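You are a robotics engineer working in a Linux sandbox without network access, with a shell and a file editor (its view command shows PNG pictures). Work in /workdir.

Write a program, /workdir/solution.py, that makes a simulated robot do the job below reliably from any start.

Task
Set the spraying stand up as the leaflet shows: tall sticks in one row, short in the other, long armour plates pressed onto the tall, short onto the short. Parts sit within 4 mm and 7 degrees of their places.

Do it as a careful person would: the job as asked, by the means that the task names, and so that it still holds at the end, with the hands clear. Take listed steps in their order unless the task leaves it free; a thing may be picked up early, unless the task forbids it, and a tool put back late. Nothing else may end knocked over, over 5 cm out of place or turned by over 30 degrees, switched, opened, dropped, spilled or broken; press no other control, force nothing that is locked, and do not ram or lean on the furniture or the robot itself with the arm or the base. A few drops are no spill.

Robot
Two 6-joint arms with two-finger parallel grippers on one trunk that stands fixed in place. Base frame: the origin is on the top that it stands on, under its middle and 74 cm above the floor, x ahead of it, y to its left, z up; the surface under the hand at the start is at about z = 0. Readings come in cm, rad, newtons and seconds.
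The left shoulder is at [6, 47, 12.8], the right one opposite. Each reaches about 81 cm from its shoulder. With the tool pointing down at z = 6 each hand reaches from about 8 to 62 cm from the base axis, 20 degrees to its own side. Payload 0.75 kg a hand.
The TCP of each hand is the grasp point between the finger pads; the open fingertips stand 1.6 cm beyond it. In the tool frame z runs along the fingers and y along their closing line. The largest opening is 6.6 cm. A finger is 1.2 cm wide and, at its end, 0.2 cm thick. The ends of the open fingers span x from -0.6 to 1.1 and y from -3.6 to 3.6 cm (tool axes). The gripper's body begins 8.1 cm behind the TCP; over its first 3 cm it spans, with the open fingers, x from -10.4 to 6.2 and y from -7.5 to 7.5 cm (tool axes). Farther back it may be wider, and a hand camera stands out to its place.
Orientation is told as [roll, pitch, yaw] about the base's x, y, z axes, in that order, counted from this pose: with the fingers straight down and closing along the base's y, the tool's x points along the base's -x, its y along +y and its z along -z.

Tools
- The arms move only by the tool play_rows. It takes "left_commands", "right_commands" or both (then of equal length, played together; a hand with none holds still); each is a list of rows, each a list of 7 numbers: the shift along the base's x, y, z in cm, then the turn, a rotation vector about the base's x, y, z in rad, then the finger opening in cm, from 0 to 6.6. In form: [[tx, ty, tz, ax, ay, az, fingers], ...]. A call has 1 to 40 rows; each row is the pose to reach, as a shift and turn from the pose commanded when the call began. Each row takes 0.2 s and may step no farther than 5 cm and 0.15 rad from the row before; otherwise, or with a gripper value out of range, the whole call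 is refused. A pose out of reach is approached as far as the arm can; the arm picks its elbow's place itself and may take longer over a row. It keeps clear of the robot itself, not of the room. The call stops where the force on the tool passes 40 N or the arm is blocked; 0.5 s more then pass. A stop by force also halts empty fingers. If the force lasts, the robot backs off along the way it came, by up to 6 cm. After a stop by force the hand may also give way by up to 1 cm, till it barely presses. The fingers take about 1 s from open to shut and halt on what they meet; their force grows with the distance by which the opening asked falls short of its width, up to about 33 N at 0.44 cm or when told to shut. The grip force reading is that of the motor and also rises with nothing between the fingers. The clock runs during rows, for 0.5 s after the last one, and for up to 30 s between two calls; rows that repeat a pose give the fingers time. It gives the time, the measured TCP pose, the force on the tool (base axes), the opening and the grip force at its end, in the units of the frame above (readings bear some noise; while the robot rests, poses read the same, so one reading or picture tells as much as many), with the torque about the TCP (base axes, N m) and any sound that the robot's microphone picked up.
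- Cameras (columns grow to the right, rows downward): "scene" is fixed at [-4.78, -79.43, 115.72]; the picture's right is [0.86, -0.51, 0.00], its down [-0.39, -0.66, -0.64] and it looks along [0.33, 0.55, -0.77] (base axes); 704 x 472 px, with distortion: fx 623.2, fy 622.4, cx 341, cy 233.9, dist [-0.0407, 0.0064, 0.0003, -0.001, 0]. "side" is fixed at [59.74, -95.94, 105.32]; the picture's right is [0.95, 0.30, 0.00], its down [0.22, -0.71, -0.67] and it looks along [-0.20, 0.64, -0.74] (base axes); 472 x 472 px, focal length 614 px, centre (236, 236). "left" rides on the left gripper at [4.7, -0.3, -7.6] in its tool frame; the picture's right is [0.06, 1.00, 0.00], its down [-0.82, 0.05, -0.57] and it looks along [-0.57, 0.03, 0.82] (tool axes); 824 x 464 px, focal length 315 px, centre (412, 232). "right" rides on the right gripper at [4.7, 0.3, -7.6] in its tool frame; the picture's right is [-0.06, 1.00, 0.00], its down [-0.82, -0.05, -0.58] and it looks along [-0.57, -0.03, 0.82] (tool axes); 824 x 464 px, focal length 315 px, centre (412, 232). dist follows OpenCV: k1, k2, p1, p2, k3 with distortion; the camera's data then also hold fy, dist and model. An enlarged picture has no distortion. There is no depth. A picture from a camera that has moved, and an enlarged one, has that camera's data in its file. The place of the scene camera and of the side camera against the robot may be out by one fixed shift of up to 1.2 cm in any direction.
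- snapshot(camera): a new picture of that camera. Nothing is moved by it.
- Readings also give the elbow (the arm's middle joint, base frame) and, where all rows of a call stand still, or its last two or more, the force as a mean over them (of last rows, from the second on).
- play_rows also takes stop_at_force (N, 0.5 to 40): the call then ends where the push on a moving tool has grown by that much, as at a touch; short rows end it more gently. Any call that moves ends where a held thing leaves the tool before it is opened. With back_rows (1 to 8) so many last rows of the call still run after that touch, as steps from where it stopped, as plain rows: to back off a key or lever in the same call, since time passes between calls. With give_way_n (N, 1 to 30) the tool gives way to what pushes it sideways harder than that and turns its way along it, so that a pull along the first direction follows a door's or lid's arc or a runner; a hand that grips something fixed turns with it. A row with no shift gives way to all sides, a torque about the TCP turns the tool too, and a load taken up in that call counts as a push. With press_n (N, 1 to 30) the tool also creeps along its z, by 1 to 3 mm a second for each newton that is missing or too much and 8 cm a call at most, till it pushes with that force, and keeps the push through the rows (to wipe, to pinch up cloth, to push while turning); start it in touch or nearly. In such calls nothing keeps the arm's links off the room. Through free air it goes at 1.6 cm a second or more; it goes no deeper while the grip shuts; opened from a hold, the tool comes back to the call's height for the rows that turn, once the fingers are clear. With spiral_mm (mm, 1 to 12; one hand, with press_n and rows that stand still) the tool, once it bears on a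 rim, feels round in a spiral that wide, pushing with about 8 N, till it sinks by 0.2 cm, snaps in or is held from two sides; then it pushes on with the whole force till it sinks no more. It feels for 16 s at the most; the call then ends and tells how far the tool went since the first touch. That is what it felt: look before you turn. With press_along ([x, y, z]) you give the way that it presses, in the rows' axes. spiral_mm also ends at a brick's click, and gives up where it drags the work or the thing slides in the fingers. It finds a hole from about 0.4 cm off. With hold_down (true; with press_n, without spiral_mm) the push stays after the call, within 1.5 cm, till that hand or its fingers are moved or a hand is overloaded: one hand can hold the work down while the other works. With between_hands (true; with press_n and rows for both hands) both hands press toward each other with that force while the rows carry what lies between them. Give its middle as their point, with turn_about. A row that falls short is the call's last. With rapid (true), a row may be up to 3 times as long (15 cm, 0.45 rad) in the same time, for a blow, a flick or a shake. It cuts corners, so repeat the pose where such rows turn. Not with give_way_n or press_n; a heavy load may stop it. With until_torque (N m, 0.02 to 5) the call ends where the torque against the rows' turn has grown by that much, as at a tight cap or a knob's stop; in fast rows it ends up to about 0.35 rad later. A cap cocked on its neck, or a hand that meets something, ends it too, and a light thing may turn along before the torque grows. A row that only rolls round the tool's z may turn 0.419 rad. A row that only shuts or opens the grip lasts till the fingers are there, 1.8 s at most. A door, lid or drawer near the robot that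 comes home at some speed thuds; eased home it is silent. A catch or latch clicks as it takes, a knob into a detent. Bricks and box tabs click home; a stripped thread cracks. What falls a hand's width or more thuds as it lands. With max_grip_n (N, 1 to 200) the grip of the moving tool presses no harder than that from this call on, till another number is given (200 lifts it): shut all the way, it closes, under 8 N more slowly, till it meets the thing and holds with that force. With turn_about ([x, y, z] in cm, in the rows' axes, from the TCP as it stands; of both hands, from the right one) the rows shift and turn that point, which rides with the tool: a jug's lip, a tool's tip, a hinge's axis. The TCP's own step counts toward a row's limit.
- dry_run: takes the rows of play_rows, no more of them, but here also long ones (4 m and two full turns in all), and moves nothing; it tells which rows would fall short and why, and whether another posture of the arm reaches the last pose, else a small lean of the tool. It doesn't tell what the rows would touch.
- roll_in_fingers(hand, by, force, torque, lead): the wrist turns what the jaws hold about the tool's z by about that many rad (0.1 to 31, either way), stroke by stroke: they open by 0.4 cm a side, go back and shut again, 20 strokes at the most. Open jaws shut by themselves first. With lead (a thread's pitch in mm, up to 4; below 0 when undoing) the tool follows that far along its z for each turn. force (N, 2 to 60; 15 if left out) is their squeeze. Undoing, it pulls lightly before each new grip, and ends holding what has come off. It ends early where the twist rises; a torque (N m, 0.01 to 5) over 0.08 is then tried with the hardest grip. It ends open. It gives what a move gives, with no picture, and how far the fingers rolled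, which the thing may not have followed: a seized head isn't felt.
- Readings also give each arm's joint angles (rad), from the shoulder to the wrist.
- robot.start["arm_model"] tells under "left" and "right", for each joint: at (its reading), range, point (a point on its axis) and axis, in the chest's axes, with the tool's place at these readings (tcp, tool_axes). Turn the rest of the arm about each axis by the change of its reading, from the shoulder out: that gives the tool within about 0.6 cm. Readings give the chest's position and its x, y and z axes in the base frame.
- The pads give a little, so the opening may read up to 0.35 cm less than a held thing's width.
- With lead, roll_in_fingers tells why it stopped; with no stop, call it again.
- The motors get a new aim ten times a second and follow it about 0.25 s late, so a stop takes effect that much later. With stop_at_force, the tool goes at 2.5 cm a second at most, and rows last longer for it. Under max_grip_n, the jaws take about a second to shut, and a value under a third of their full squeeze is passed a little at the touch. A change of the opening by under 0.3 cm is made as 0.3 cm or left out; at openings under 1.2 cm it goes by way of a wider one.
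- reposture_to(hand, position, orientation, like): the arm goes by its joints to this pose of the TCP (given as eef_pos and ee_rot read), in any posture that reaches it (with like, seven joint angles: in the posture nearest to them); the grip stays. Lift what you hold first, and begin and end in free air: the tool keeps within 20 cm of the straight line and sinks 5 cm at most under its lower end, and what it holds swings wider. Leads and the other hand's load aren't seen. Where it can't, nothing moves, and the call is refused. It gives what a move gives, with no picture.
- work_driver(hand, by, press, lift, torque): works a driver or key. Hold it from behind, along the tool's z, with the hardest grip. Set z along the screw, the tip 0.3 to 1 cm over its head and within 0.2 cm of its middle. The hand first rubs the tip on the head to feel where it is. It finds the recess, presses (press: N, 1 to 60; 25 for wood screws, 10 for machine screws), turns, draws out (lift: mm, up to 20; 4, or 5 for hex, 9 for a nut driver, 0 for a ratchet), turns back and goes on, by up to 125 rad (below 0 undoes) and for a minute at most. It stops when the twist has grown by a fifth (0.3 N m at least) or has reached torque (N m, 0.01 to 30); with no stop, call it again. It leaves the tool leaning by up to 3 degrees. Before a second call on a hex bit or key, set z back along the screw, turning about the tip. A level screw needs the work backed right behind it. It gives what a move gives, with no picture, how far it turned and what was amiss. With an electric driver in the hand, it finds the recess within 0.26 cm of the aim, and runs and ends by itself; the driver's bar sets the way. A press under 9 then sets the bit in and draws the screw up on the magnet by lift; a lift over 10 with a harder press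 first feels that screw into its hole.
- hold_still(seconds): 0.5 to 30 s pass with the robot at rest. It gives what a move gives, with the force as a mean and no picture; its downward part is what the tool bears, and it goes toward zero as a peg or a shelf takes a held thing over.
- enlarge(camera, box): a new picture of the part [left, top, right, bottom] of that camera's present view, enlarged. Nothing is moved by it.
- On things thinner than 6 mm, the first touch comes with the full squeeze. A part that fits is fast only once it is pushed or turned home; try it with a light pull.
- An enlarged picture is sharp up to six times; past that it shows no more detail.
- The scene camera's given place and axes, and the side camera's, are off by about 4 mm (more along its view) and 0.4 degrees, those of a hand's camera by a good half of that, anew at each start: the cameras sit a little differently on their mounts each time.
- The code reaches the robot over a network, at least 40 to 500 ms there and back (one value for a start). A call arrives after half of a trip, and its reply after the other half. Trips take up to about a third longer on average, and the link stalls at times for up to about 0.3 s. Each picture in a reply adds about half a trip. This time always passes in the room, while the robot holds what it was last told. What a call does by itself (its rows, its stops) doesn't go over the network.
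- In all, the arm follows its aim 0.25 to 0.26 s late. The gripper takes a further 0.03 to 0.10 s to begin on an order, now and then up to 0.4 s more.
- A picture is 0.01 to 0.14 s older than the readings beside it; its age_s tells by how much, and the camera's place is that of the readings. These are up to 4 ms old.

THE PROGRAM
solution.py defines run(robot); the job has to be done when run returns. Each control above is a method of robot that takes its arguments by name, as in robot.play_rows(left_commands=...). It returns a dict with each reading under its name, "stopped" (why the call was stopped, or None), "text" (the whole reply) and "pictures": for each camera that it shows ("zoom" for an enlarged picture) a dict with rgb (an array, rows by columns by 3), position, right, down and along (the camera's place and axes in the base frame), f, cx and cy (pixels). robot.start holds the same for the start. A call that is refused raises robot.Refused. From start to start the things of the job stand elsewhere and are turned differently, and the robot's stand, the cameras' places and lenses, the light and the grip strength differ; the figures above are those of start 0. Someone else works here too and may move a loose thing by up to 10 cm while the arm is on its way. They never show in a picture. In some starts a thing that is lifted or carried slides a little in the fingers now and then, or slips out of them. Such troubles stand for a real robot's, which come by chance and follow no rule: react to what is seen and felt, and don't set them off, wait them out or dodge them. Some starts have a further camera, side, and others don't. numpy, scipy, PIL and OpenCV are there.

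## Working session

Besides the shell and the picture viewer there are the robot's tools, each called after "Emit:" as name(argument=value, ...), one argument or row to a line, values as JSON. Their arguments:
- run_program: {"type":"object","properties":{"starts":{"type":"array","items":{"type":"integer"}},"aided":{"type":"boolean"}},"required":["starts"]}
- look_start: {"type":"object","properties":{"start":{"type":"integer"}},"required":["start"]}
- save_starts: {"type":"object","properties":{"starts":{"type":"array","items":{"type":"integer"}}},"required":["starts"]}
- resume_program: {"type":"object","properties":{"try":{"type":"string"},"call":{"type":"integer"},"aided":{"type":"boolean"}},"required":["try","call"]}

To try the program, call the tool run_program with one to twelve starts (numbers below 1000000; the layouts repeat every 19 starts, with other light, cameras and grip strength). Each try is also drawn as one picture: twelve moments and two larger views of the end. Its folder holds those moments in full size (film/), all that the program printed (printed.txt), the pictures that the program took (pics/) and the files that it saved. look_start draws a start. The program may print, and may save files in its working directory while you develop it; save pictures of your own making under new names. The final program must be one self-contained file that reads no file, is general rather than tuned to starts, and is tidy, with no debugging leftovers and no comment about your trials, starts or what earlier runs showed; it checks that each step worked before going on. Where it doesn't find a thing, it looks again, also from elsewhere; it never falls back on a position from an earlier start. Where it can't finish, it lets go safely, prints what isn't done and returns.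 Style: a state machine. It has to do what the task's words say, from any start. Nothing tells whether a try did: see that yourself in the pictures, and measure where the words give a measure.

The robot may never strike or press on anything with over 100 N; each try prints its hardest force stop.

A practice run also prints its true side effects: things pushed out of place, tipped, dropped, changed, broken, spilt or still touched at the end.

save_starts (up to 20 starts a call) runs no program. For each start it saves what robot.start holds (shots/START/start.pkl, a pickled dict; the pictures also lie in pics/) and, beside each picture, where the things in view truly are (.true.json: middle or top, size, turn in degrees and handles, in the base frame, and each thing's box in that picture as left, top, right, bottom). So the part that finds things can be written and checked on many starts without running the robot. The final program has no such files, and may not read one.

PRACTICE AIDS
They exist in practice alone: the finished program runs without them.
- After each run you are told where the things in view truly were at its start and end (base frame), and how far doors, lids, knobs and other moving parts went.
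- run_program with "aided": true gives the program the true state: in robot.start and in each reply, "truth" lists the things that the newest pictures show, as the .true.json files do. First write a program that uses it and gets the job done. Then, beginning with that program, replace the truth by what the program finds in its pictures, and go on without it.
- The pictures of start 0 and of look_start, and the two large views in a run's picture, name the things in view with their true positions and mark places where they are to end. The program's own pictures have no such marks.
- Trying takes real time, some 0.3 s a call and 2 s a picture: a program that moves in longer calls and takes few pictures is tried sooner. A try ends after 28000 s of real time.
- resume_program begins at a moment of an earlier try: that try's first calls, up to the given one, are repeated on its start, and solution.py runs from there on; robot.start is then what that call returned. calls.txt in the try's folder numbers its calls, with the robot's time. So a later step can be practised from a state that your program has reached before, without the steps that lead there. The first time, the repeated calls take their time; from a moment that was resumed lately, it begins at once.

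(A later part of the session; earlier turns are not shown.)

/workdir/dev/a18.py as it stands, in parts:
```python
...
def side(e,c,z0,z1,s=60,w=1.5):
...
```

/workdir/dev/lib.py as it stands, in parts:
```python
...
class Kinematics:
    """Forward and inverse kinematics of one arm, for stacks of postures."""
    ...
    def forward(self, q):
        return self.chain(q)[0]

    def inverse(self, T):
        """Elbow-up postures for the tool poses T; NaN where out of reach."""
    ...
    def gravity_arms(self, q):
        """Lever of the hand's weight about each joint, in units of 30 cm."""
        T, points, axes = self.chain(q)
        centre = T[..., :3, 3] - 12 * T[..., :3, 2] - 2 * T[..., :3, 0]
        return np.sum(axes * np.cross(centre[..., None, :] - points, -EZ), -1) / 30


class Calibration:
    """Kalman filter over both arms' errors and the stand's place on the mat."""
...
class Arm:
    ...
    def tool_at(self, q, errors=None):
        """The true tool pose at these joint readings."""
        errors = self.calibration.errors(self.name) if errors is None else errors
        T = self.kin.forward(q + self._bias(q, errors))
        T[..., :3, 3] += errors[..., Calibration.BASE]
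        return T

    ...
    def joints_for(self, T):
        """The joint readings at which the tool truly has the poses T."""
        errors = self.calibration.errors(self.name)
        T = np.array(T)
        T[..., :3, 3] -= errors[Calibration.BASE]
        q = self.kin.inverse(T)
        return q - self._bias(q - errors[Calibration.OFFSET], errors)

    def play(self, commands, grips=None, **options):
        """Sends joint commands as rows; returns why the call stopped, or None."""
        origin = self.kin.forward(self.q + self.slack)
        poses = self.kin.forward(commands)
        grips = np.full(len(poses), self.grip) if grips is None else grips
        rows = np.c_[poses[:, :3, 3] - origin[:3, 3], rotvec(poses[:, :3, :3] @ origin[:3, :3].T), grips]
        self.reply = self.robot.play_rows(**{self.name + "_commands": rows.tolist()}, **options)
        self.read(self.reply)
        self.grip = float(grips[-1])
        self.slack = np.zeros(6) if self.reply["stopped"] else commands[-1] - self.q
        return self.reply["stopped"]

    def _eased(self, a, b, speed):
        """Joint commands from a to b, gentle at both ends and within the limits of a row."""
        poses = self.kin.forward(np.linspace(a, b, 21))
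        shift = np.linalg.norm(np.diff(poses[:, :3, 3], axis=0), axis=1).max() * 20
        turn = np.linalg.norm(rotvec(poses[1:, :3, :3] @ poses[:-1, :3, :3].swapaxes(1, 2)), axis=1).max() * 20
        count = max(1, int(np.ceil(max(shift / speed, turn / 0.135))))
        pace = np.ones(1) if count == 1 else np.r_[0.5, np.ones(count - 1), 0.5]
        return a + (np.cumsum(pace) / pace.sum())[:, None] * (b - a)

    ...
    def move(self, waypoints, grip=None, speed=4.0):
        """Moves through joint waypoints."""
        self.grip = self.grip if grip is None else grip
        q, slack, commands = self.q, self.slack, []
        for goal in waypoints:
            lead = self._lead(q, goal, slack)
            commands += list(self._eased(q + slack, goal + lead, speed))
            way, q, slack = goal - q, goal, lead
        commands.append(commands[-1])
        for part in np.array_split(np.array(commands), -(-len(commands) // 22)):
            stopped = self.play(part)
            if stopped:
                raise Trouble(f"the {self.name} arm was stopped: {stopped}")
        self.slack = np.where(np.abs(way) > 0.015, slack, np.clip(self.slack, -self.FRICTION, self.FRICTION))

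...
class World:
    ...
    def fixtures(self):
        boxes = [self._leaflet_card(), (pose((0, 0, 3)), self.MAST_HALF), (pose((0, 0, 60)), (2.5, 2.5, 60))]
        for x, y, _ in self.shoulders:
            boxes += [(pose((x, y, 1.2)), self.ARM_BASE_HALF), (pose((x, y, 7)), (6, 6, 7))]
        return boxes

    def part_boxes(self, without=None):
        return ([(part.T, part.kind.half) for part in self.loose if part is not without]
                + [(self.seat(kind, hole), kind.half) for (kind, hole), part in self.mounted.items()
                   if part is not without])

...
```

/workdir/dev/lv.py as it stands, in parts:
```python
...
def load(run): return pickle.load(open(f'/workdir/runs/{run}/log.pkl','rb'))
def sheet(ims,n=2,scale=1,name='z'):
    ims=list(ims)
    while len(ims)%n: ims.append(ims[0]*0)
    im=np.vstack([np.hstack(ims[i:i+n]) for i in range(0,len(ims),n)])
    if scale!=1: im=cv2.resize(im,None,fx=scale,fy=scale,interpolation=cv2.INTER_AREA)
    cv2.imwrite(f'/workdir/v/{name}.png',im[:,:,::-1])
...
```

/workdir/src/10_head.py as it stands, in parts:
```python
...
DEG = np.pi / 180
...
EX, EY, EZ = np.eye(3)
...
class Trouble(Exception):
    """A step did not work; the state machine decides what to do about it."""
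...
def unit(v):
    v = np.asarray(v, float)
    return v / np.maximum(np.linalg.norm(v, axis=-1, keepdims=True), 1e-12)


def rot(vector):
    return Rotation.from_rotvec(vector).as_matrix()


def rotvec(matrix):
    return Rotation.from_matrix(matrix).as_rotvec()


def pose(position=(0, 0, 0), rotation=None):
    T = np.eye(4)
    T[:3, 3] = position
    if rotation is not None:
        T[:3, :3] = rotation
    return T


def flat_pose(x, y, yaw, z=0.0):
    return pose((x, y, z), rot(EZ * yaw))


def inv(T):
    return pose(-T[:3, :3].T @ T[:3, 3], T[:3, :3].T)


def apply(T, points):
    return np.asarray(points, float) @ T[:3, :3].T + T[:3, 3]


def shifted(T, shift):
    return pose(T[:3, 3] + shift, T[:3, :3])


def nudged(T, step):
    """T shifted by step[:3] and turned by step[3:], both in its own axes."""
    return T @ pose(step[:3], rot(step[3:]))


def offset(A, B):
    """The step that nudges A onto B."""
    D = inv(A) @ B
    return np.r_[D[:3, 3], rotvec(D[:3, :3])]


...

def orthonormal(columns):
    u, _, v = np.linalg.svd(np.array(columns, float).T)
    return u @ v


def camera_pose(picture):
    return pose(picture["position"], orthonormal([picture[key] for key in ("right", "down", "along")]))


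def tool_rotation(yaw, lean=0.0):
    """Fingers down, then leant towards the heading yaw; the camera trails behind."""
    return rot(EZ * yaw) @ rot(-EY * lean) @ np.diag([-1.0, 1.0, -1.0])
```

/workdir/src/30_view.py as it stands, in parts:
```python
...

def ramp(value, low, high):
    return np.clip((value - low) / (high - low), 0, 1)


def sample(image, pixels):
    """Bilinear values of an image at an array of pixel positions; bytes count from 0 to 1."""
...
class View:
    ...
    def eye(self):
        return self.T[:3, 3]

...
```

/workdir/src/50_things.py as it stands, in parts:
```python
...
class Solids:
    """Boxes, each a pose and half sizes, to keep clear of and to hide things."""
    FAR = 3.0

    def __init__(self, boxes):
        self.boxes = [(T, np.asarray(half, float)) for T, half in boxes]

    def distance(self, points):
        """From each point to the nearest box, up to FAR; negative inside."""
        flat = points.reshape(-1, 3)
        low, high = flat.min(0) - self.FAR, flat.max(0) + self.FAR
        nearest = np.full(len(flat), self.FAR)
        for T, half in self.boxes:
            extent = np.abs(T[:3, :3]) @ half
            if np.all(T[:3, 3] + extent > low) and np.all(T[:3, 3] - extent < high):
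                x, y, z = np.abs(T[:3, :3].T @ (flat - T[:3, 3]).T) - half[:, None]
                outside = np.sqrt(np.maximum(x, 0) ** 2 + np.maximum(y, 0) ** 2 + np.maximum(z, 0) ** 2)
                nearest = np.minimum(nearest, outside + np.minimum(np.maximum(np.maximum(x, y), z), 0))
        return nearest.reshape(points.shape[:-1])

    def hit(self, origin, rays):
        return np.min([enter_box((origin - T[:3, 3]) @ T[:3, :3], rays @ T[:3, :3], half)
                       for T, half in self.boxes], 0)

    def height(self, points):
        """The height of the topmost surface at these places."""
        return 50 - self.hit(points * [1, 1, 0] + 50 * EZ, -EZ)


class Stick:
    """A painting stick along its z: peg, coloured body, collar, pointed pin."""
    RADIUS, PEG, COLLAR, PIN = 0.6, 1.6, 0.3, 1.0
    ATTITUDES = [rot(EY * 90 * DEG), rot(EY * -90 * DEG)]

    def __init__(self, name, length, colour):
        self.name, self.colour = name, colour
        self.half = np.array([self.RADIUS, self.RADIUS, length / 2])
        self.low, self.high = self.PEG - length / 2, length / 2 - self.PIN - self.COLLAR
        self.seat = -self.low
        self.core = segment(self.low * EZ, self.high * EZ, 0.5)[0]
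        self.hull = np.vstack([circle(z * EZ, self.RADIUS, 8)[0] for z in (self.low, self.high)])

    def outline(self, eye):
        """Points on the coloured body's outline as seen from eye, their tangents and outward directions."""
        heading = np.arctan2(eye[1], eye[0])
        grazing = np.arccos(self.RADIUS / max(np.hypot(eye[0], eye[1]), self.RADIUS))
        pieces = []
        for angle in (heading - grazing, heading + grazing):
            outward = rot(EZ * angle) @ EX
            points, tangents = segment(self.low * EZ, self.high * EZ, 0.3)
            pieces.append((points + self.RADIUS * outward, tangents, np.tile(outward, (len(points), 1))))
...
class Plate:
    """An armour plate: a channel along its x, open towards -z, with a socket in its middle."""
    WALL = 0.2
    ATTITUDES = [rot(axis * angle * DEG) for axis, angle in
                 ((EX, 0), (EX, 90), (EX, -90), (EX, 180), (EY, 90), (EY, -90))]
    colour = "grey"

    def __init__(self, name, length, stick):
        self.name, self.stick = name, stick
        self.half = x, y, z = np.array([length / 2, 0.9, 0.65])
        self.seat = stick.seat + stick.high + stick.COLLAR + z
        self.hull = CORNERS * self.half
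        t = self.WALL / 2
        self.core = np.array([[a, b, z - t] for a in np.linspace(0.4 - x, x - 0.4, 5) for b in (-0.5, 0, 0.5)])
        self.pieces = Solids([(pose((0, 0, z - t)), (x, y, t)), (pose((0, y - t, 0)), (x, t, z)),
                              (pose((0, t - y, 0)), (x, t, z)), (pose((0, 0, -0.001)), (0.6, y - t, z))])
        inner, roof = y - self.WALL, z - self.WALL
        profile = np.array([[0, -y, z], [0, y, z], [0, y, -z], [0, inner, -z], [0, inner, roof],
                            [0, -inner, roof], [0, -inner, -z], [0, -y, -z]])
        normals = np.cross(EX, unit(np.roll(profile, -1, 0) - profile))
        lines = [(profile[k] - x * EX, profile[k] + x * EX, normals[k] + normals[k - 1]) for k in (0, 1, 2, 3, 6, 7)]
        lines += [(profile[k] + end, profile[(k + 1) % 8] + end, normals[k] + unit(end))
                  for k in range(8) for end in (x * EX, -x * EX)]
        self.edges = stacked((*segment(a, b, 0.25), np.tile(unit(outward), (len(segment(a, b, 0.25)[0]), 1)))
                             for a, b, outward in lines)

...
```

```bash
cd /workdir; ls runs/012_start3 runs/012_start3/film; cat runs/012_start3/printed.txt | head -70; python3 - <<'E'
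import pickle
s=pickle.load(open('/workdir/shots/0/start.pkl','rb'))
print(s.keys()); print(s['arm_model']['left'])
E
```

```text
runs/012_start3:
calls.pkl
calls.txt
film
film.png
log.pkl
pics
printed.txt
solution.py
z4.png
za0.png
za1.png
za2.png
zb0.png
zb1.png
zb2.png

runs/012_start3/film:
00_0s.png
01_18s.png
02_41s.png
03_55s.png
04_69s.png
05_79s.png
06_98s.png
07_111s.png
08_128s.png
09_143s.png
10_169s.png
11_188s.png
stand [6.03 0.1  0.  ]
trim 0.058278292127232366
3 [ 0.01  0.09 -1.32] [ 0.09  0.07 -0.  ] [ 2.3 -2.7  3.1] []
6 [-0.06  0.17 -1.59] [ 0.41  0.32 -0.  ] [0.8 0.3 7.9] []
trim 0.08240170979934076
3 [-0.24 -0.01  0.53] [ 0.   -0.   -0.17] [-2.9  2.7  3.5] []
4.5 [-0.26  0.02  0.52] [ 0.28 -0.12 -0.24] [ 0.9 -1.3  6.5] []
5 [-0.25  0.02  0.52] [ 0.28 -0.12 -0.24] [-1.6  2.3  3.3] []
7 [-0.26 -0.02  0.51] [ 0.28 -0.12 -0.24] [-2.8  2.4  7.1] []
7 [-0.26 -0.02  0.51] [ 0.17 -0.01 -0.29] [-1.8  2.2  6.7] []
lift [-0.   -0.19  2.1 ] [-3.9  3.8 -2.3] []
3 [-0.3   0.    0.51] [ 0.06  0.1  -0.05] [-5.6  4.8  2.1] []
6.5 [-0.29 -0.03  0.49] [ 0.11 -0.11  0.05] [-4.2  3.7  6.6] []
9 [-0.27 -0.06  0.47] [-0.01 -0.21  0.1 ] [ 1.4 -0.1 12.2] []
11 [-0.33  0.01  0.46] [-0.12 -0.2   0.1 ] [ 5.6 -6.1 18.5] []
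11 [-0.34  0.01  0.46] [-0.12 -0.2   0.1 ] [ 5.7 -4.8 17.2] []
lift [-0.34  0.01  1.23] [ 4.1 -2.   0.1] []
3 [-0.35 -0.01  0.49] [-0.12 -0.2  -0.36] [ 7.9 -6.5 10. ] []
8.5 [-0.36 -0.    0.48] [-0.12 -0.2  -0.24] [ 2.2 -2.4 12.7] []
13 [-0.35 -0.01  0.44] [-0.   -0.1  -0.07] [ 0.3 -0.3 16.1] []
15 [-0.37 -0.    0.37] [-0.01 -0.16 -0.33] [ 3.1 -2.9 19.3] ['heard: snap']
lift [-0.4   0.    0.73] [-0.6 -0.5 -3.6] []
dict_keys(['stopped', 'text', 't', 'left_eef_pos', 'left_ee_rot', 'left_force', 'left_ft_torque', 'left_opening', 'left_grasp_force', 'left_joint angles', 'left_elbow', 'right_eef_pos', 'right_ee_rot', 'right_force', 'right_ft_torque', 'right_opening', 'right_grasp_force', 'right_joint angles', 'right_elbow', 'chest position', 'chest axes', 'pictures', 'arm_model'])
{'at': [0.91316, 0.31643, 0.00017, 1.15384, -0.00017, 1.68826, 0.90757], 'range': [[-3.05433, 3.05433], [-1.81514, 1.22173], [0.0, 0.0], [0.03491, 3.10669], [-3.05433, 3.05433], [-1.8326, 2.19911], [-3.05433, 3.05433]], 'point': [[6.0, 47.0, -4.8], [6.0, 47.0, 0.0], [6.0, 47.0, 0.0], [15.16, 35.13, 26.66], [27.33, 19.38, 28.67], [33.41, 11.51, 29.68], [33.3, 11.65, 19.2]], 'axis': [[0.0, 0.0, -1.0], [0.7915, 0.6112, 0.0], [0.0, 0.0, 0.0], [0.7915, 0.6112, 0.0], [-0.6081, 0.7875, -0.1005], [0.7915, 0.6112, 0.0001], [0.0102, -0.0133, 0.9999]], 'slides': [False, False, False, False, False, False, False], 'tcp': [33.21, 11.77, 9.7], 'tool_axes': [[-0.9999, 0.0049, 0.0094], [0.005, 0.9999, 0.0133], [-0.0094, 0.0133, -0.9999]]}
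```

```bash
cd /workdir; python3 - <<'E'
import pickle
c=pickle.load(open('runs/012_start3/calls.pkl','rb'))
for n,k,r,p in c:
    if 'snap' in r['text'] and n=='play_rows': print(n,{a:b for a,b in r.items()},p);break
import glob
S=set()
for f in glob.glob('runs/*/calls.pkl'):
    for e in pickle.load(open(f,'rb')):
        try:
            if e[2].get('stopped'): S.add((f,str(e[2]['stopped']),e[2]['text'][:200]))
        except Exception as x: pass
for s in S: print(s)
E
cat > dev/b2.py <<'E'
from lv import *
L=load('012_start3');print([(i,e['tag'],e['arm']) for i,e in enumerate(L)])
ims=[e['p']['rgb'] for e in L if e['tag'] in('held','near','near2')]+[L[15]['p']['rgb']]
sheet(ims,2,1)
E
python3 dev/b2.py
```

```text
play_rows {'stopped': None, 'text': "t: 175.2\nleft_eef_pos: [43.86, 2.75, 12.29]\nleft_ee_rot: [0.036, -0.445, -1.614]\nleft_force: [3.1, -2.9, 19.3]\nleft_ft_torque: [0.1, 0.12, -0.06]\nleft_opening: 1.71\nleft_grasp_force: 32.9\nleft_joint angles: [0.759, 0.606, 0.0, 1.091, 0.337, 1.136, -0.942]\nleft_elbow: [21.91, 31.91, 34.1]\nright_eef_pos: [43.69, -7.0, 11.87]\nright_ee_rot: [0.073, -0.756, 1.489]\nright_force: [-0.1, -0.8, 0.1]\nright_ft_torque: [-0.02, 0.03, -0.01]\nright_opening: 6.61\nright_grasp_force: 0.1\nright_joint angles: [0.604, 0.445, 0.0, 1.499, 0.817, 0.908, -1.34]\nright_elbow: [20.99, -36.6, 37.31]\nleft joints allow a turn about the tool's z of: [2.094, -4.014]\nchest position: [-0.01, -0.01, 12.8]\nchest axes: [[1.0, 0.0, 0.0003], [0.0, 1.0, 0.0], [-0.0003, 0.0, 1.0]]\nheard: snap", 't': 175.2, 'left_eef_pos': [43.86, 2.75, 12.29], 'left_ee_rot': [0.036, -0.445, -1.614], 'left_force': [3.1, -2.9, 19.3], 'left_ft_torque': [0.1, 0.12, -0.06], 'left_opening': 1.71, 'left_grasp_force': 32.9, 'left_joint angles': [0.759, 0.606, 0.0, 1.091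, 0.337, 1.136, -0.942], 'left_elbow': [21.91, 31.91, 34.1], 'right_eef_pos': [43.69, -7.0, 11.87], 'right_ee_rot': [0.073, -0.756, 1.489], 'right_force': [-0.1, -0.8, 0.1], 'right_ft_torque': [-0.02, 0.03, -0.01], 'right_opening': 6.61, 'right_grasp_force': 0.1, 'right_joint angles': [0.604, 0.445, 0.0, 1.499, 0.817, 0.908, -1.34], 'right_elbow': [20.99, -36.6, 37.31], "left joints allow a turn about the tool's z of": [2.094, -4.014], 'chest position': [-0.01, -0.01, 12.8], 'chest axes': [[1.0, 0.0, 0.0003], [0.0, 1.0, 0.0], [-0.0003, 0.0, 1.0]], 'heard': 'snap'} []
[(0, '', 'left'), (1, '', 'left'), (2, '', 'left'), (3, '', 'left'), (4, '', 'left'), (5, '', 'left'), (6, '', 'right'), (7, '', 'right'), (8, '', 'right'), (9, '', 'right'), (10, '', 'right'), (11, '', 'right'), (12, '', 'left'), (13, 'held', 'left'), (14, 'near', 'left'), (15, '', 'left'), (16, '', 'left'), (17, 'near2', 'left'), (18, '', 'right'), (19, 'za0', 'right'), (20, '', 'right'), (21, 'zb0', 'right'), (22, '', 'right'), (23, 'za1', 'right'), (24, '', 'right'), (25, 'zb1', 'right'), (26, '', 'right'), (27, 'za2', 'right'), (28, '', 'right'), (29, 'zb2', 'right'), (30, '', 'right'), (31, 'z4', 'right')]
```

View /workdir/v/z.png

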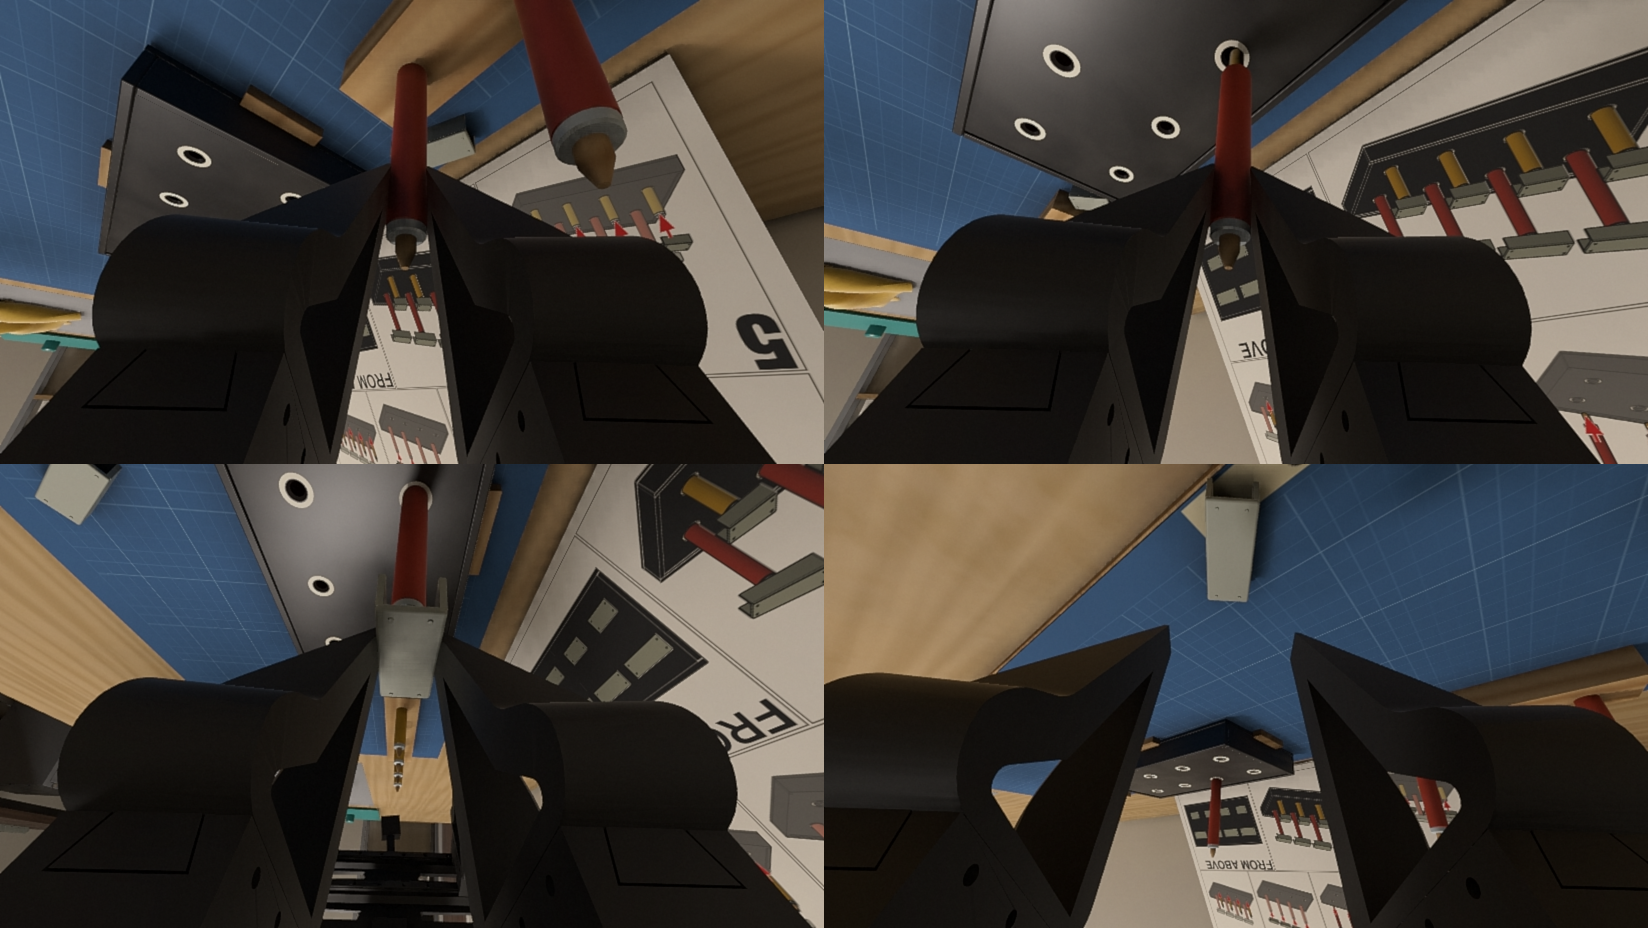

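```bash
cd /workdir; ls src; cat > src/25_arm.py <<'E'
# -------------------------------------------------------------------- arms

WIDE_OPEN = 6.6
FINGER_TIP = 1.65
# Cross-sections of a finger in tool axes: z, x from, x to, gap behind the pad, thickness.
FINGER = np.array([[FINGER_TIP, -0.35, 0.7, 0.0, 0.2], [0.0, -1.0, 0.95, 0.05, 0.9], [-2.0, -2.0, 1.45, 0.2, 1.8],
                   [-4.6, -3.2, 2.5, 0.4, 2.7], [-5.6, -3.0, 2.4, 0.4, 2.7]])
# Balls that cover the rest of the hand, in tool axes: x, y, z, radius.
HAND_BODY = np.array([[x, y, -8.6, 1.7] for x in (-1.4, 1.4) for y in np.linspace(-6.3, 6.3, 8)]
                     + [[4.8, y, -8.7, 1.9] for y in (-0.7, 0.7)] + [[3.2, 0, -11.0, 2.2]]
                     + [[x, 0, -11.7, 3.0] for x in (-4.5, -7.3, -10.0)]
                     + [[0, y, -12.0, 3.3] for y in (-2, 2)] + [[0, 0, -16.0, 3.5], [0, 0, -20.0, 4.0]])


def finger_corners(opening, side, sections=FINGER):
    return np.array([[x, side * (opening / 2 + y), z]
                     for z, x0, x1, y0, y1 in sections for x in (x0, x1) for y in (y0, y1)])


def finger_skin():
    """Small balls spread over the surface of the shut finger on the +y side."""
    balls = []
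    for z in (FINGER_TIP, 1.0, 0.3, -0.5, -1.3, -2.2, -3.3, -4.6, -6.2):
        x0, x1, y0, y1 = (np.interp(-z, -FINGER[:, 0], FINGER[:, k]) for k in range(1, 5))
        balls += [[x, y, z, 0.2 * ramp(-z, 0, 4)]
                  for x in np.linspace(x0, x1, int((x1 - x0) / 1.3) + 2) for y in (y0, y1)]
    return np.array(balls)


FINGER_SKIN = finger_skin()


def hand_balls(opening):
    finger = FINGER_SKIN + [0, opening / 2, 0, 0]
    return np.vstack([finger, finger * [1, -1, 1, 1], HAND_BODY])


class Arm:
    """One arm: where its hand truly is, and moves that allow for the joints' friction and give."""
    FRICTION = np.array([2.5, 9.5, 7.0, 3.0, 3.0, 2.5]) * 1e-3
    STICKING = np.array([0, 1, 1, 0, 0, 0])
    STIFFNESS = np.array([90, 280, 340, 60, 220, 50]) * 100.0

    def __init__(self, robot, name, calibration):
        self.robot, self.name, self.calibration = robot, name, calibration
        start = robot.start
        self.kin = Kinematics(start["arm_model"][name], np.array(start["chest position"]))
        self.side = np.sign(self.kin.shoulder[1])
        self.grip = WIDE_OPEN
        self.snaps = 0
        self.read(start)
        self.eye = inv(self.kin.forward(self.q)) @ camera_pose(start["pictures"][name])
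        self.command = self.q_seen = self.q

    def read(self, reply):
        angles = Rotation.from_euler("xyz", reply[self.name + "_ee_rot"]).as_matrix()
        q = self.kin.inverse(pose(reply[self.name + "_eef_pos"], angles @ tool_rotation(0)))
        joints = np.array(reply[self.name + "_joint angles"])[Kinematics.MOVING]
        self.q = q if np.all(np.abs(q - joints) < 0.02) else joints
        self.opening = reply[self.name + "_opening"]
        self.snaps += "snap" in str(reply.get("heard", ""))

    def _bias(self, q, errors):
        C = Calibration
        return errors[..., C.OFFSET] + errors[..., C.PLAY] + errors[..., C.SAG] * self.kin.gravity_arms(q)

    def tool_at(self, q, errors=None):
        """The true tool pose at these joint readings."""
        errors = self.calibration.errors(self.name) if errors is None else errors
        T = self.kin.forward(q + self._bias(q, errors))
        T[..., :3, 3] += errors[..., Calibration.BASE]
        return T

    def camera_in_tool(self, errors=None):
        errors = self.calibration.errors(self.name) if errors is None else errors
        return nudged(self.eye, errors[Calibration.EYE])

    @property
    def tool(self):
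        return self.tool_at(self.q)

    def joints_for(self, T):
        """The joint readings at which the tool truly has the poses T."""
        errors = self.calibration.errors(self.name)
        q = self.kin.inverse(shifted(np.asarray(T), -errors[Calibration.BASE]))
        return q - self._bias(q - errors[Calibration.OFFSET], errors)

    def bones(self, q):
        """The true tool poses, and the places of shoulder, elbow and wrist."""
        errors = self.calibration.errors(self.name)
        tools, points, _ = self.kin.chain(q + self._bias(q, errors))
        return shifted(tools, errors[Calibration.BASE]), points[..., [1, 2, 4], :] + errors[Calibration.BASE]

    def boxes(self):
        """Boxes round the links and the hand, for the other arm to keep clear of."""
        tool, joints = self.bones(self.q)
        boxes = [(tool @ pose((-2.5, 0, -14.5)), (10, 7.5, 7.5)), (tool @ pose((0, 0, -3)), (3.2, 6.2, 4.7))]
        for a, b in zip(joints, joints[1:]):
            across = unit(np.cross(EZ, b - a))
            axes = np.array([unit(b - a), across, np.cross(unit(b - a), across)]).T
            boxes.append((pose((a + b) / 2, axes), (np.linalg.norm(b - a) / 2 + 3, 5, 7)))
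        return boxes

    def play(self, commands):
        """Sends joint commands as rows; returns why the call stopped, or None."""
        origin, poses = self.kin.forward(self.command), self.kin.forward(commands)
        rows = np.c_[poses[:, :3, 3] - origin[:3, 3], rotvec(poses[:, :3, :3] @ origin[:3, :3].T),
                     np.full(len(poses), self.grip)]
        reply = self.robot.play_rows(**{self.name + "_commands": rows.tolist()})
        self.read(reply)
        self.command = self.q if reply["stopped"] else commands[-1]
        return reply["stopped"]

    def run(self, commands):
        for part in np.array_split(np.array(commands), -(-len(commands) // 22)):
            stopped = self.play(part)
            if stopped:
                raise Trouble(f"the {self.name} arm was stopped: {stopped}")

    def _eased(self, a, b, speed):
        """Joint commands from a to b, gentle at both ends and within the limits of a row."""
        poses = self.kin.forward(np.linspace(a, b, 21))
        shift = np.linalg.norm(np.diff(poses[:, :3, 3], axis=0), axis=1).max() * 20
        turn = np.linalg.norm(rotvec(poses[1:, :3, :3] @ poses[:-1, :3, :3].swapaxes(1, 2)), axis=1).max() * 20
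        count = max(1, int(np.ceil(max(shift / speed, turn / 0.135))))
        pace = np.ones(1) if count == 1 else np.r_[0.5, np.ones(count - 1), 0.5]
        return list(a + (np.cumsum(pace) / pace.sum())[:, None] * (b - a))

    def move(self, waypoints, speed=4.0):
        """Moves through joint waypoints, each command leading its goal by the joint's friction."""
        if not np.all(np.isfinite(waypoints)):
            raise Trouble(f"a pose is out of the {self.name} arm's reach")
        start = q = self.q
        lead, commands = self.command - q, []
        for goal in waypoints:
            command = q + lead
            lead = lead + (np.sign(goal - q) * self.FRICTION - lead) * ramp(np.abs(goal - q), 0.0008, 0.003)
            commands += self._eased(command, goal + lead, speed)
            q = goal
        lead = lead * self.STICKING
        self.run(commands + commands[-1:] + [q + lead])
        lag = np.clip(self.command - self.q, -self.FRICTION, self.FRICTION)
        self.command = self.q + np.where(np.abs(q - start) > 0.015, lead, lag)

    def glide(self, T, speed=1.5):
        """Moves the tool straight to the pose T."""
        start, way = self.tool, offset(self.tool, T)
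        count = int(np.ceil(max(np.linalg.norm(way[:3]) / 1.5, np.linalg.norm(way[3:]) / 0.1, 1)))
        self.move(self.joints_for([nudged(start, way * k / count) for k in range(1, count + 1)]), speed)

    def _levers(self, point):
        """How a point of the tool moves with each joint."""
        tool, pivots, axes = self.kin.chain(self.q)
        return np.cross(axes, apply(tool, point) - pivots).T

    def trim(self, point, target, tolerance=0.07, tries=3):
        """Brings a point of the tool plumb over target, by the joints that stick least; returns the miss."""
        ease = np.array([1.0, 0.0, 0.0, 1.5, 2.0, 0.0])
        for attempt in range(tries + 1):
            miss = (target - apply(self.tool, point))[:2]
            if np.linalg.norm(miss) < tolerance or attempt == tries:
                return np.linalg.norm(miss)
            J = self._levers(point)[:2] * ease
            self.move([self.q + ease * (J.T @ np.linalg.solve(J @ J.T + 9 * np.eye(2), miss))], speed=1.0)

    def push(self, point, forces):
        """Presses down with a point of the tool, by each force in turn, without letting it wander sideways."""
        tool, start, levers = self.kin.forward(self.q), apply(self.tool, point), self._levers(point)
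        aside = np.zeros(2)
        for force in forces:
            gone = apply(self.tool, point) - start
            aside = aside - 0.5 * gone[:2]
            give = -levers[2] * force / self.STIFFNESS
            command = (self.kin.inverse(shifted(tool, np.r_[aside, gone[2]]))
                       + give + np.tanh(give / self.FRICTION) * self.FRICTION)
            self.run([(command + self.command) / 2, command, command])
            yield force

    def relax(self):
        self.run(self._eased(self.command, self.q, 1.5))

    def set_grip(self, opening):
        self.grip = float(min(opening, WIDE_OPEN))
        self.run([self.command] * 4)


E
python3 - <<'E'
import re
p='/workdir/src/10_head.py';s=open(p).read()
s=s.replace('''def shifted(T, shift):
    return pose(T[:3, 3] + shift, T[:3, :3])
''','''def shifted(T, shift):
    T = np.array(T)
    T[..., :3, 3] += shift
    return T


def backed(T, distance):
    """Tool poses drawn back along their fingers."""
    return shifted(T, -distance * T[..., :3, 2])
''')
s=s.replace('''def orthonormal(columns):''','''def ramp(value, low, high):
    return np.clip((value - low) / (high - low), 0, 1)


def orthonormal(columns):''')
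open(p,'w').write(s)
p='/workdir/src/30_view.py';s=open(p).read()
s=s.replace('''def ramp(value, low, high):
    return np.clip((value - low) / (high - low), 0, 1)


''','')
open(p,'w').write(s)

p='/workdir/src/50_things.py';s=open(p).read()
s=s.replace('''    FAR = 3.0
''','''    FAR = 6.0
''')
s=s.replace('''class Stick:
    """A painting''','''def grasp(point, yaw, lean, depth):
    """The tool's pose when a point lies between the pads, so far behind the fingertips."""
    R = tool_rotation(yaw * DEG, lean * DEG)
    return pose(point - R @ (0.15, 0, FINGER_TIP - depth), R)


class Grasps:
    """Ways to hold a part: tool poses in its axes, widths, costs, and which will do for mounting it."""

    def __init__(self, rows):
        self.tools, self.widths, self.costs, self.firm = map(np.array, zip(*rows))


class Stick:
    """A painting''')
s=s.replace('''    ATTITUDES = [rot(EY * 90 * DEG), rot(EY * -90 * DEG)]
''','''    ATTITUDES = [rot(EY * 90 * DEG), rot(EY * -90 * DEG)]
    SYMMETRIES = np.array([flat_pose(0, 0, turn * DEG) for turn in range(0, 360, 15)])
    RESTS, SETTLING = ATTITUDES[:1], [0]
''')
s=s.replace('''for z in (self.low, self.high)])

    def outline''','''for z in (self.low, self.high)])
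        self.balls = np.array([[0, 0, z, self.RADIUS] for z in np.linspace(0.5 - length / 2, length / 2 - 0.5, 9)])
        high = [(grasp((self.high - drop) * EZ, 0, lean, 0.95), 2 * self.RADIUS,
                 0.1 * drop + ramp((self.high - drop - self.low) * np.sin(lean * DEG), 3.6, 5.0) + 0.3 * (lean < 10), True)
                for lean in (5, 15, 24, 32, 39, 46, 53) for drop in (1.3, 2.4)]
        by_tips = [(grasp((self.high - 2.4) * EZ, 0, lean, 0.15), 2 * self.RADIUS, 1.5, lean < 70)
                   for lean in (-45, -38, 52, 60, 67, 90)]
        self.grasps = Grasps(high + by_tips)

    def outline''')
s=s.replace('''    colour = "grey"
''','''    SYMMETRIES = np.array([flat_pose(0, 0, turn * DEG) for turn in (0, 180)])
    RESTS, SETTLING = ATTITUDES[:2], [0, -15 * DEG, 15 * DEG]
    colour = "grey"
''')
s=s.replace('''        t = self.WALL / 2
''','''        self.balls = np.array([[a, b, 0, z] for a in np.linspace(0.5 - x, x - 0.5, 5) for b in (-0.35, 0.35)])
        self.grasps = Grasps((grasp(np.zeros(3), yaw, lean, depth), width, 2 * (0.45 - depth) + 0.8 * (yaw > 0),
                              yaw == 0 and abs(lean) < 50 and depth > 0)
                             for yaw, width in ((0, 2 * y), (90, length))
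                             for lean in np.arange(-180, 180, 7.5) for depth in (0.45, 0.3, 0.15, -0.1))
        t = self.WALL / 2
''')
open(p,'w').write(s)
E
cat > src/70_plan.py <<'E'
# ----------------------------------------------------------------- planning

BACK_OFF, LIFT = 5.0, 3.2
MARGINS = (0.75, 0.4)


def corridor(tools):
    """Round each grasp: the poses that the open hand passes, then those of the laden one."""
    return np.array([tools, backed(tools, BACK_OFF / 2), backed(tools, BACK_OFF),
                     shifted(tools, LIFT / 2 * EZ), shifted(tools, LIFT * EZ)])


class Room:
    """The free space round one arm."""

    def __init__(self, world, arm, without=None):
        self.arm = arm
        grounds = world.grounds()
        table, (mat, half) = grounds[:2]
        self.floor = Solids([table, (mat, np.add(half, (0.25, 0.25, 0)))])
        self.things = Solids(grounds[2:] + world.fixtures() + world.arm_boxes(arm) + world.part_boxes(without))

    def gaps(self, q, balls):
        """For each posture, how far these balls of the hand keep from the floor and from all else."""
        tools, joints = self.arm.bones(q)
        elbow, wrist = joints[..., 1:2, :], joints[..., 2:, :]
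        centres = balls[:, :3] @ tools[..., :3, :3].swapaxes(-1, -2) + tools[..., None, :3, 3]
        forearm = wrist + np.array([[0.2], [0.4], [0.6]]) * (elbow - wrist)
        jutting = (balls[:, 3] > 1) & (np.hypot(balls[:, 0], balls[:, 1]) > 4)
        own = np.linalg.norm(centres[..., jutting, None, :] - forearm[..., None, :, :], axis=-1).min(-1)
        own = (own - balls[jutting, 3] - 2.5).min(-1)
        others = np.minimum((self.things.distance(centres) - balls[:, 3]).min(-1),
                            self.things.distance(forearm).min(-1) - 3.5)
        return (self.floor.distance(centres) - balls[:, 3]).min(-1), np.minimum(others, own)

    def strain(self, tools, widths):
        """What it costs the arm to take these grasps, as if nothing stood in the way; inf where it can't."""
        tilt = np.arccos(np.clip(-tools[..., 2, 2], -1, 1))
        use = tilt < 63 * DEG
        cost = np.full(use.shape, np.inf)
        if use.any():
            tips = np.vstack([finger_corners(0, side, FINGER[:1]) for side in (-1, 1)])
            spread = np.broadcast_to(widths, use.shape)[use, None, None] / 2 + MARGINS[-1]
            tips = tips + spread * np.outer(np.repeat([-1, 1], 4), EY)
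            tips = tips @ tools[use][:, :3, :3].swapaxes(1, 2) + tools[use][:, None, :3, 3]
            use[use] = self.floor.distance(tips).min(-1) > 0.06
        if use.any():
            q = self.arm.joints_for(corridor(tools[use])[::2])
            comfort = self.arm.kin.comfort(q).min(0)
            total = (1.5 * ramp(comfort, 0.35, 0.0) ** 2 + 0.15 * np.abs(q[0, :, 3]) + 0.1 * np.abs(q[0, :, 5])
                     + 2.5 * ramp(tilt[use], 22 * DEG, 63 * DEG) ** 2)
            cost[use] = np.where(comfort > 0.03, total, np.inf)
        return cost

    def crowding(self, tools, width):
        """What the things near the hand add to the cost of these grasps, and how far to open for each."""
        def gap(q, opening):
            floor, others = self.gaps(q, hand_balls(opening))
            return np.minimum(8 * floor, others).min(0)

        q = self.arm.joints_for(corridor(tools))
        openings = np.minimum(width + 2 * np.array(MARGINS), WIDE_OPEN)
        gaps = np.minimum([gap(q[:3], opening) for opening in openings], gap(q[3:], width))
        costs = np.where(gaps > 0.25, 2.5 * ramp(gaps, 1.4, 0.2) ** 2, np.inf) + [[0.0], [0.5]]
        return costs.min(0), openings[costs.argmin(0)]

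    def _leeway(self, waypoints, balls):
        """By how much a path keeps the distance that is asked of it, and its least distance."""
        pieces = [np.linspace(a, b, int(np.abs(b - a).max() / 0.03) + 2) for a, b in zip(waypoints, waypoints[1:])]
        q = np.vstack(pieces)
        floor, others = self.gaps(q, balls)
        gaps = np.minimum(floor, others)
        way = 8 * np.r_[0, np.cumsum(np.abs(np.diff(q, axis=0)).max(1))]
        asked = np.minimum(np.minimum(gaps[0] + way, gaps[-1] + way[-1] - way) - 0.25, 2.0)
        return (gaps - asked).min(), gaps.min() - min(gaps[0], gaps[-1], 0.8)

    def path(self, goal, balls):
        """Joint waypoints from where the arm is to the posture goal."""
        kin, start = self.arm.kin, self.arm.q
        if kin.comfort(goal) < 0:
            raise Trouble(f"a pose is out of the {self.arm.name} arm's reach")
        up = np.eye(6)[1] * kin.signs[1]
        lifts = sorted(itertools.product((0, 0.12, 0.25, 0.45), repeat=2), key=sum)
        paths = [[start + a * up, goal + b * up] for a, b in lifts]
        drawn_in = kin.inverse(pose(kin.shoulder + (30, 0, 14), tool_rotation(0, 15 * DEG)))
        for a, b in lifts:
            ends = [np.r_[q[0], drawn_in[1:5], q[5]] for q in (start, goal)]
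            paths.append([start + a * up, *ends, goal + b * up])
        best = (-np.inf, None)
        for path in paths:
            waypoints = [start, *path, goal]
            leeway, least = self._leeway(waypoints, balls)
            if least > -0.3 and leeway > best[0]:
                best = leeway, [b for a, b in zip(waypoints, waypoints[1:]) if np.any(a != b)]
            if best[0] >= 0:
                break
        if best[1] is None:
            raise Trouble(f"there is no free way for the {self.arm.name} arm")
        return best[1] or [goal]


@dataclass(eq=False)
class Place:
    """A pose in which a part rests or is to rest: on the ground, in a hole, or mounted for good."""
    T: np.ndarray
    in_hole: bool = False
    mount: tuple = None
    part: Part = None


class Reach:
    """What it costs each arm to hold a part with each grasp in one place; crowding is added when asked for."""
    UNCHECKED = 0.1

    def __init__(self, rooms, kind, place, grasps, settling=(0,)):
        self.rooms, self.place, self.grasps = rooms, place, grasps
        poses, extras = [], []
        for roll in settling:
            tipped = place.T @ pose(rotation=rot(EX * roll))
            rise = (np.abs(tipped[2, :3]) - np.abs(place.T[2, :3])) @ kind.half
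            poses += list(shifted(tipped, rise * EZ) @ kind.SYMMETRIES)
            extras += [0.8 * (roll != 0)] * len(kind.SYMMETRIES)
        self.poses = np.array(poses)
        tools = self.poses[:, None] @ grasps.tools
        self.costs = np.array([room.strain(tools, grasps.widths) for room in rooms]) + np.c_[extras]
        if place.in_hole or place.mount:
            self.costs[..., ~grasps.firm] = np.inf
        self.best = self.costs.min(1) + self.UNCHECKED
        self.choices = {}

    def check(self, arm, grasp):
        """Works out the true cost; tells whether it was known before."""
        if (arm, grasp) in self.choices:
            return True
        costs = self.costs[arm, :, grasp]
        order = np.argsort(costs)[:max(1, min(12, np.isfinite(costs).sum()))]
        self.best[arm, grasp], self.choices[arm, grasp] = np.inf, None
        if np.isfinite(costs[order[0]]):
            tools = self.poses[order] @ self.grasps.tools[grasp]
            crowding, openings = self.rooms[arm].crowding(tools, self.grasps.widths[grasp])
            k = np.argmin(costs[order] + crowding)
            self.best[arm, grasp] = costs[order[k]] + crowding[k]
            self.choices[arm, grasp] = self.poses[order[k]], openings[k]
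        return False


@dataclass
class Leg:
    """One transfer of a part: by which arm and grasp (the tool in the part's axes), and where to."""
    cost: float
    arm: Arm
    part: Part
    grasp: np.ndarray
    width: float
    opening: float
    place: Place


class Planner:
    """Finds the cheapest way for parts of one kind to their places, by way of resting places if need be."""
    LEG_COST = 2.0

    def __init__(self, world, kind, parts):
        self.world, self.kind, self.arms = world, kind, world.arms
        self.rooms = [Room(world, arm) for arm in self.arms]
        self.sources = []
        for part in parts:
            rooms = [Room(world, arm, part) for arm in self.arms]
            self.sources.append(Reach(rooms, kind, Place(part.T, part=part), kind.grasps))
            self.sources[-1].costs += 1.5 * part.failures
        self.stages = None

    def _stage(self):
        places = self.world.resting_places(self.kind)
        self.stages = [(Reach(self.rooms, self.kind, place, self.kind.grasps, self.kind.SETTLING),
                        Reach(self.rooms, self.kind, place, self.kind.grasps)) for place in places]

    def _cheapest(self, goals, stages):
        """The cheapest chain of (reach, arm, grasp) by the costs as they are known so far, and its cost."""
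        takes, puts = self.sources + [take for _, take in stages], goals + [put for put, _ in stages]
        take = np.array([reach.best for reach in takes]) + self.kind.grasps.costs + self.LEG_COST
        put = np.array([reach.best for reach in puts])
        to_go = np.r_[np.zeros(len(goals)), np.full(len(stages), np.inf)]
        for _ in range(4):
            held = put + to_go[:, None, None]
            totals = (take + held.min(0)).reshape(len(takes), -1)
            to_go[len(goals):] = totals[len(self.sources):].min(1)
        index = totals[:len(self.sources)].min(1).argmin()
        cost, chain = totals[index].min(), []
        while np.isfinite(cost):
            arm, grasp = np.unravel_index(totals[index].argmin(), put.shape[1:])
            target = held[:, arm, grasp].argmin()
            chain += [(takes[index], arm, grasp), (puts[target], arm, grasp)]
            if target < len(goals):
                break
            index = target - len(goals) + len(self.sources)
        return cost, chain

    def _settled(self, goals, stages):
        while True:
            cost, chain = self._cheapest(goals, stages)
            if all([reach.check(arm, grasp) for reach, arm, grasp in chain]):
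                return cost, chain

    def route(self, places):
        """The first leg of the cheapest way to any of these places, or None."""
        if not self.sources or not places:
            return None
        goals = [Reach(self.rooms, self.kind, place, self.kind.grasps) for place in places]
        cost, chain = self._settled(goals, [])
        if cost > 2 * self.LEG_COST + 1:
            if self.stages is None:
                self._stage()
            cost, chain = self._settled(goals, [stage for stage in self.stages
                                                if all(np.linalg.norm(stage[0].place.T[:2, 3] - place.T[:2, 3]) > 1
                                                       for place in places if place.mount)])
        if not chain:
            return None
        (source, arm, grasp), (target, _, _) = chain[:2]
        taken, opening = source.choices[arm, grasp]
        part, grasps = source.place.part, self.kind.grasps
        return Leg(cost, self.arms[arm], part, inv(part.T) @ taken @ grasps.tools[grasp],
                   grasps.widths[grasp], opening, target.place)


E
```

```text
10_head.py
20_kin.py
25_arm.py
30_view.py
40_locate.py
50_things.py
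60_world.py
```

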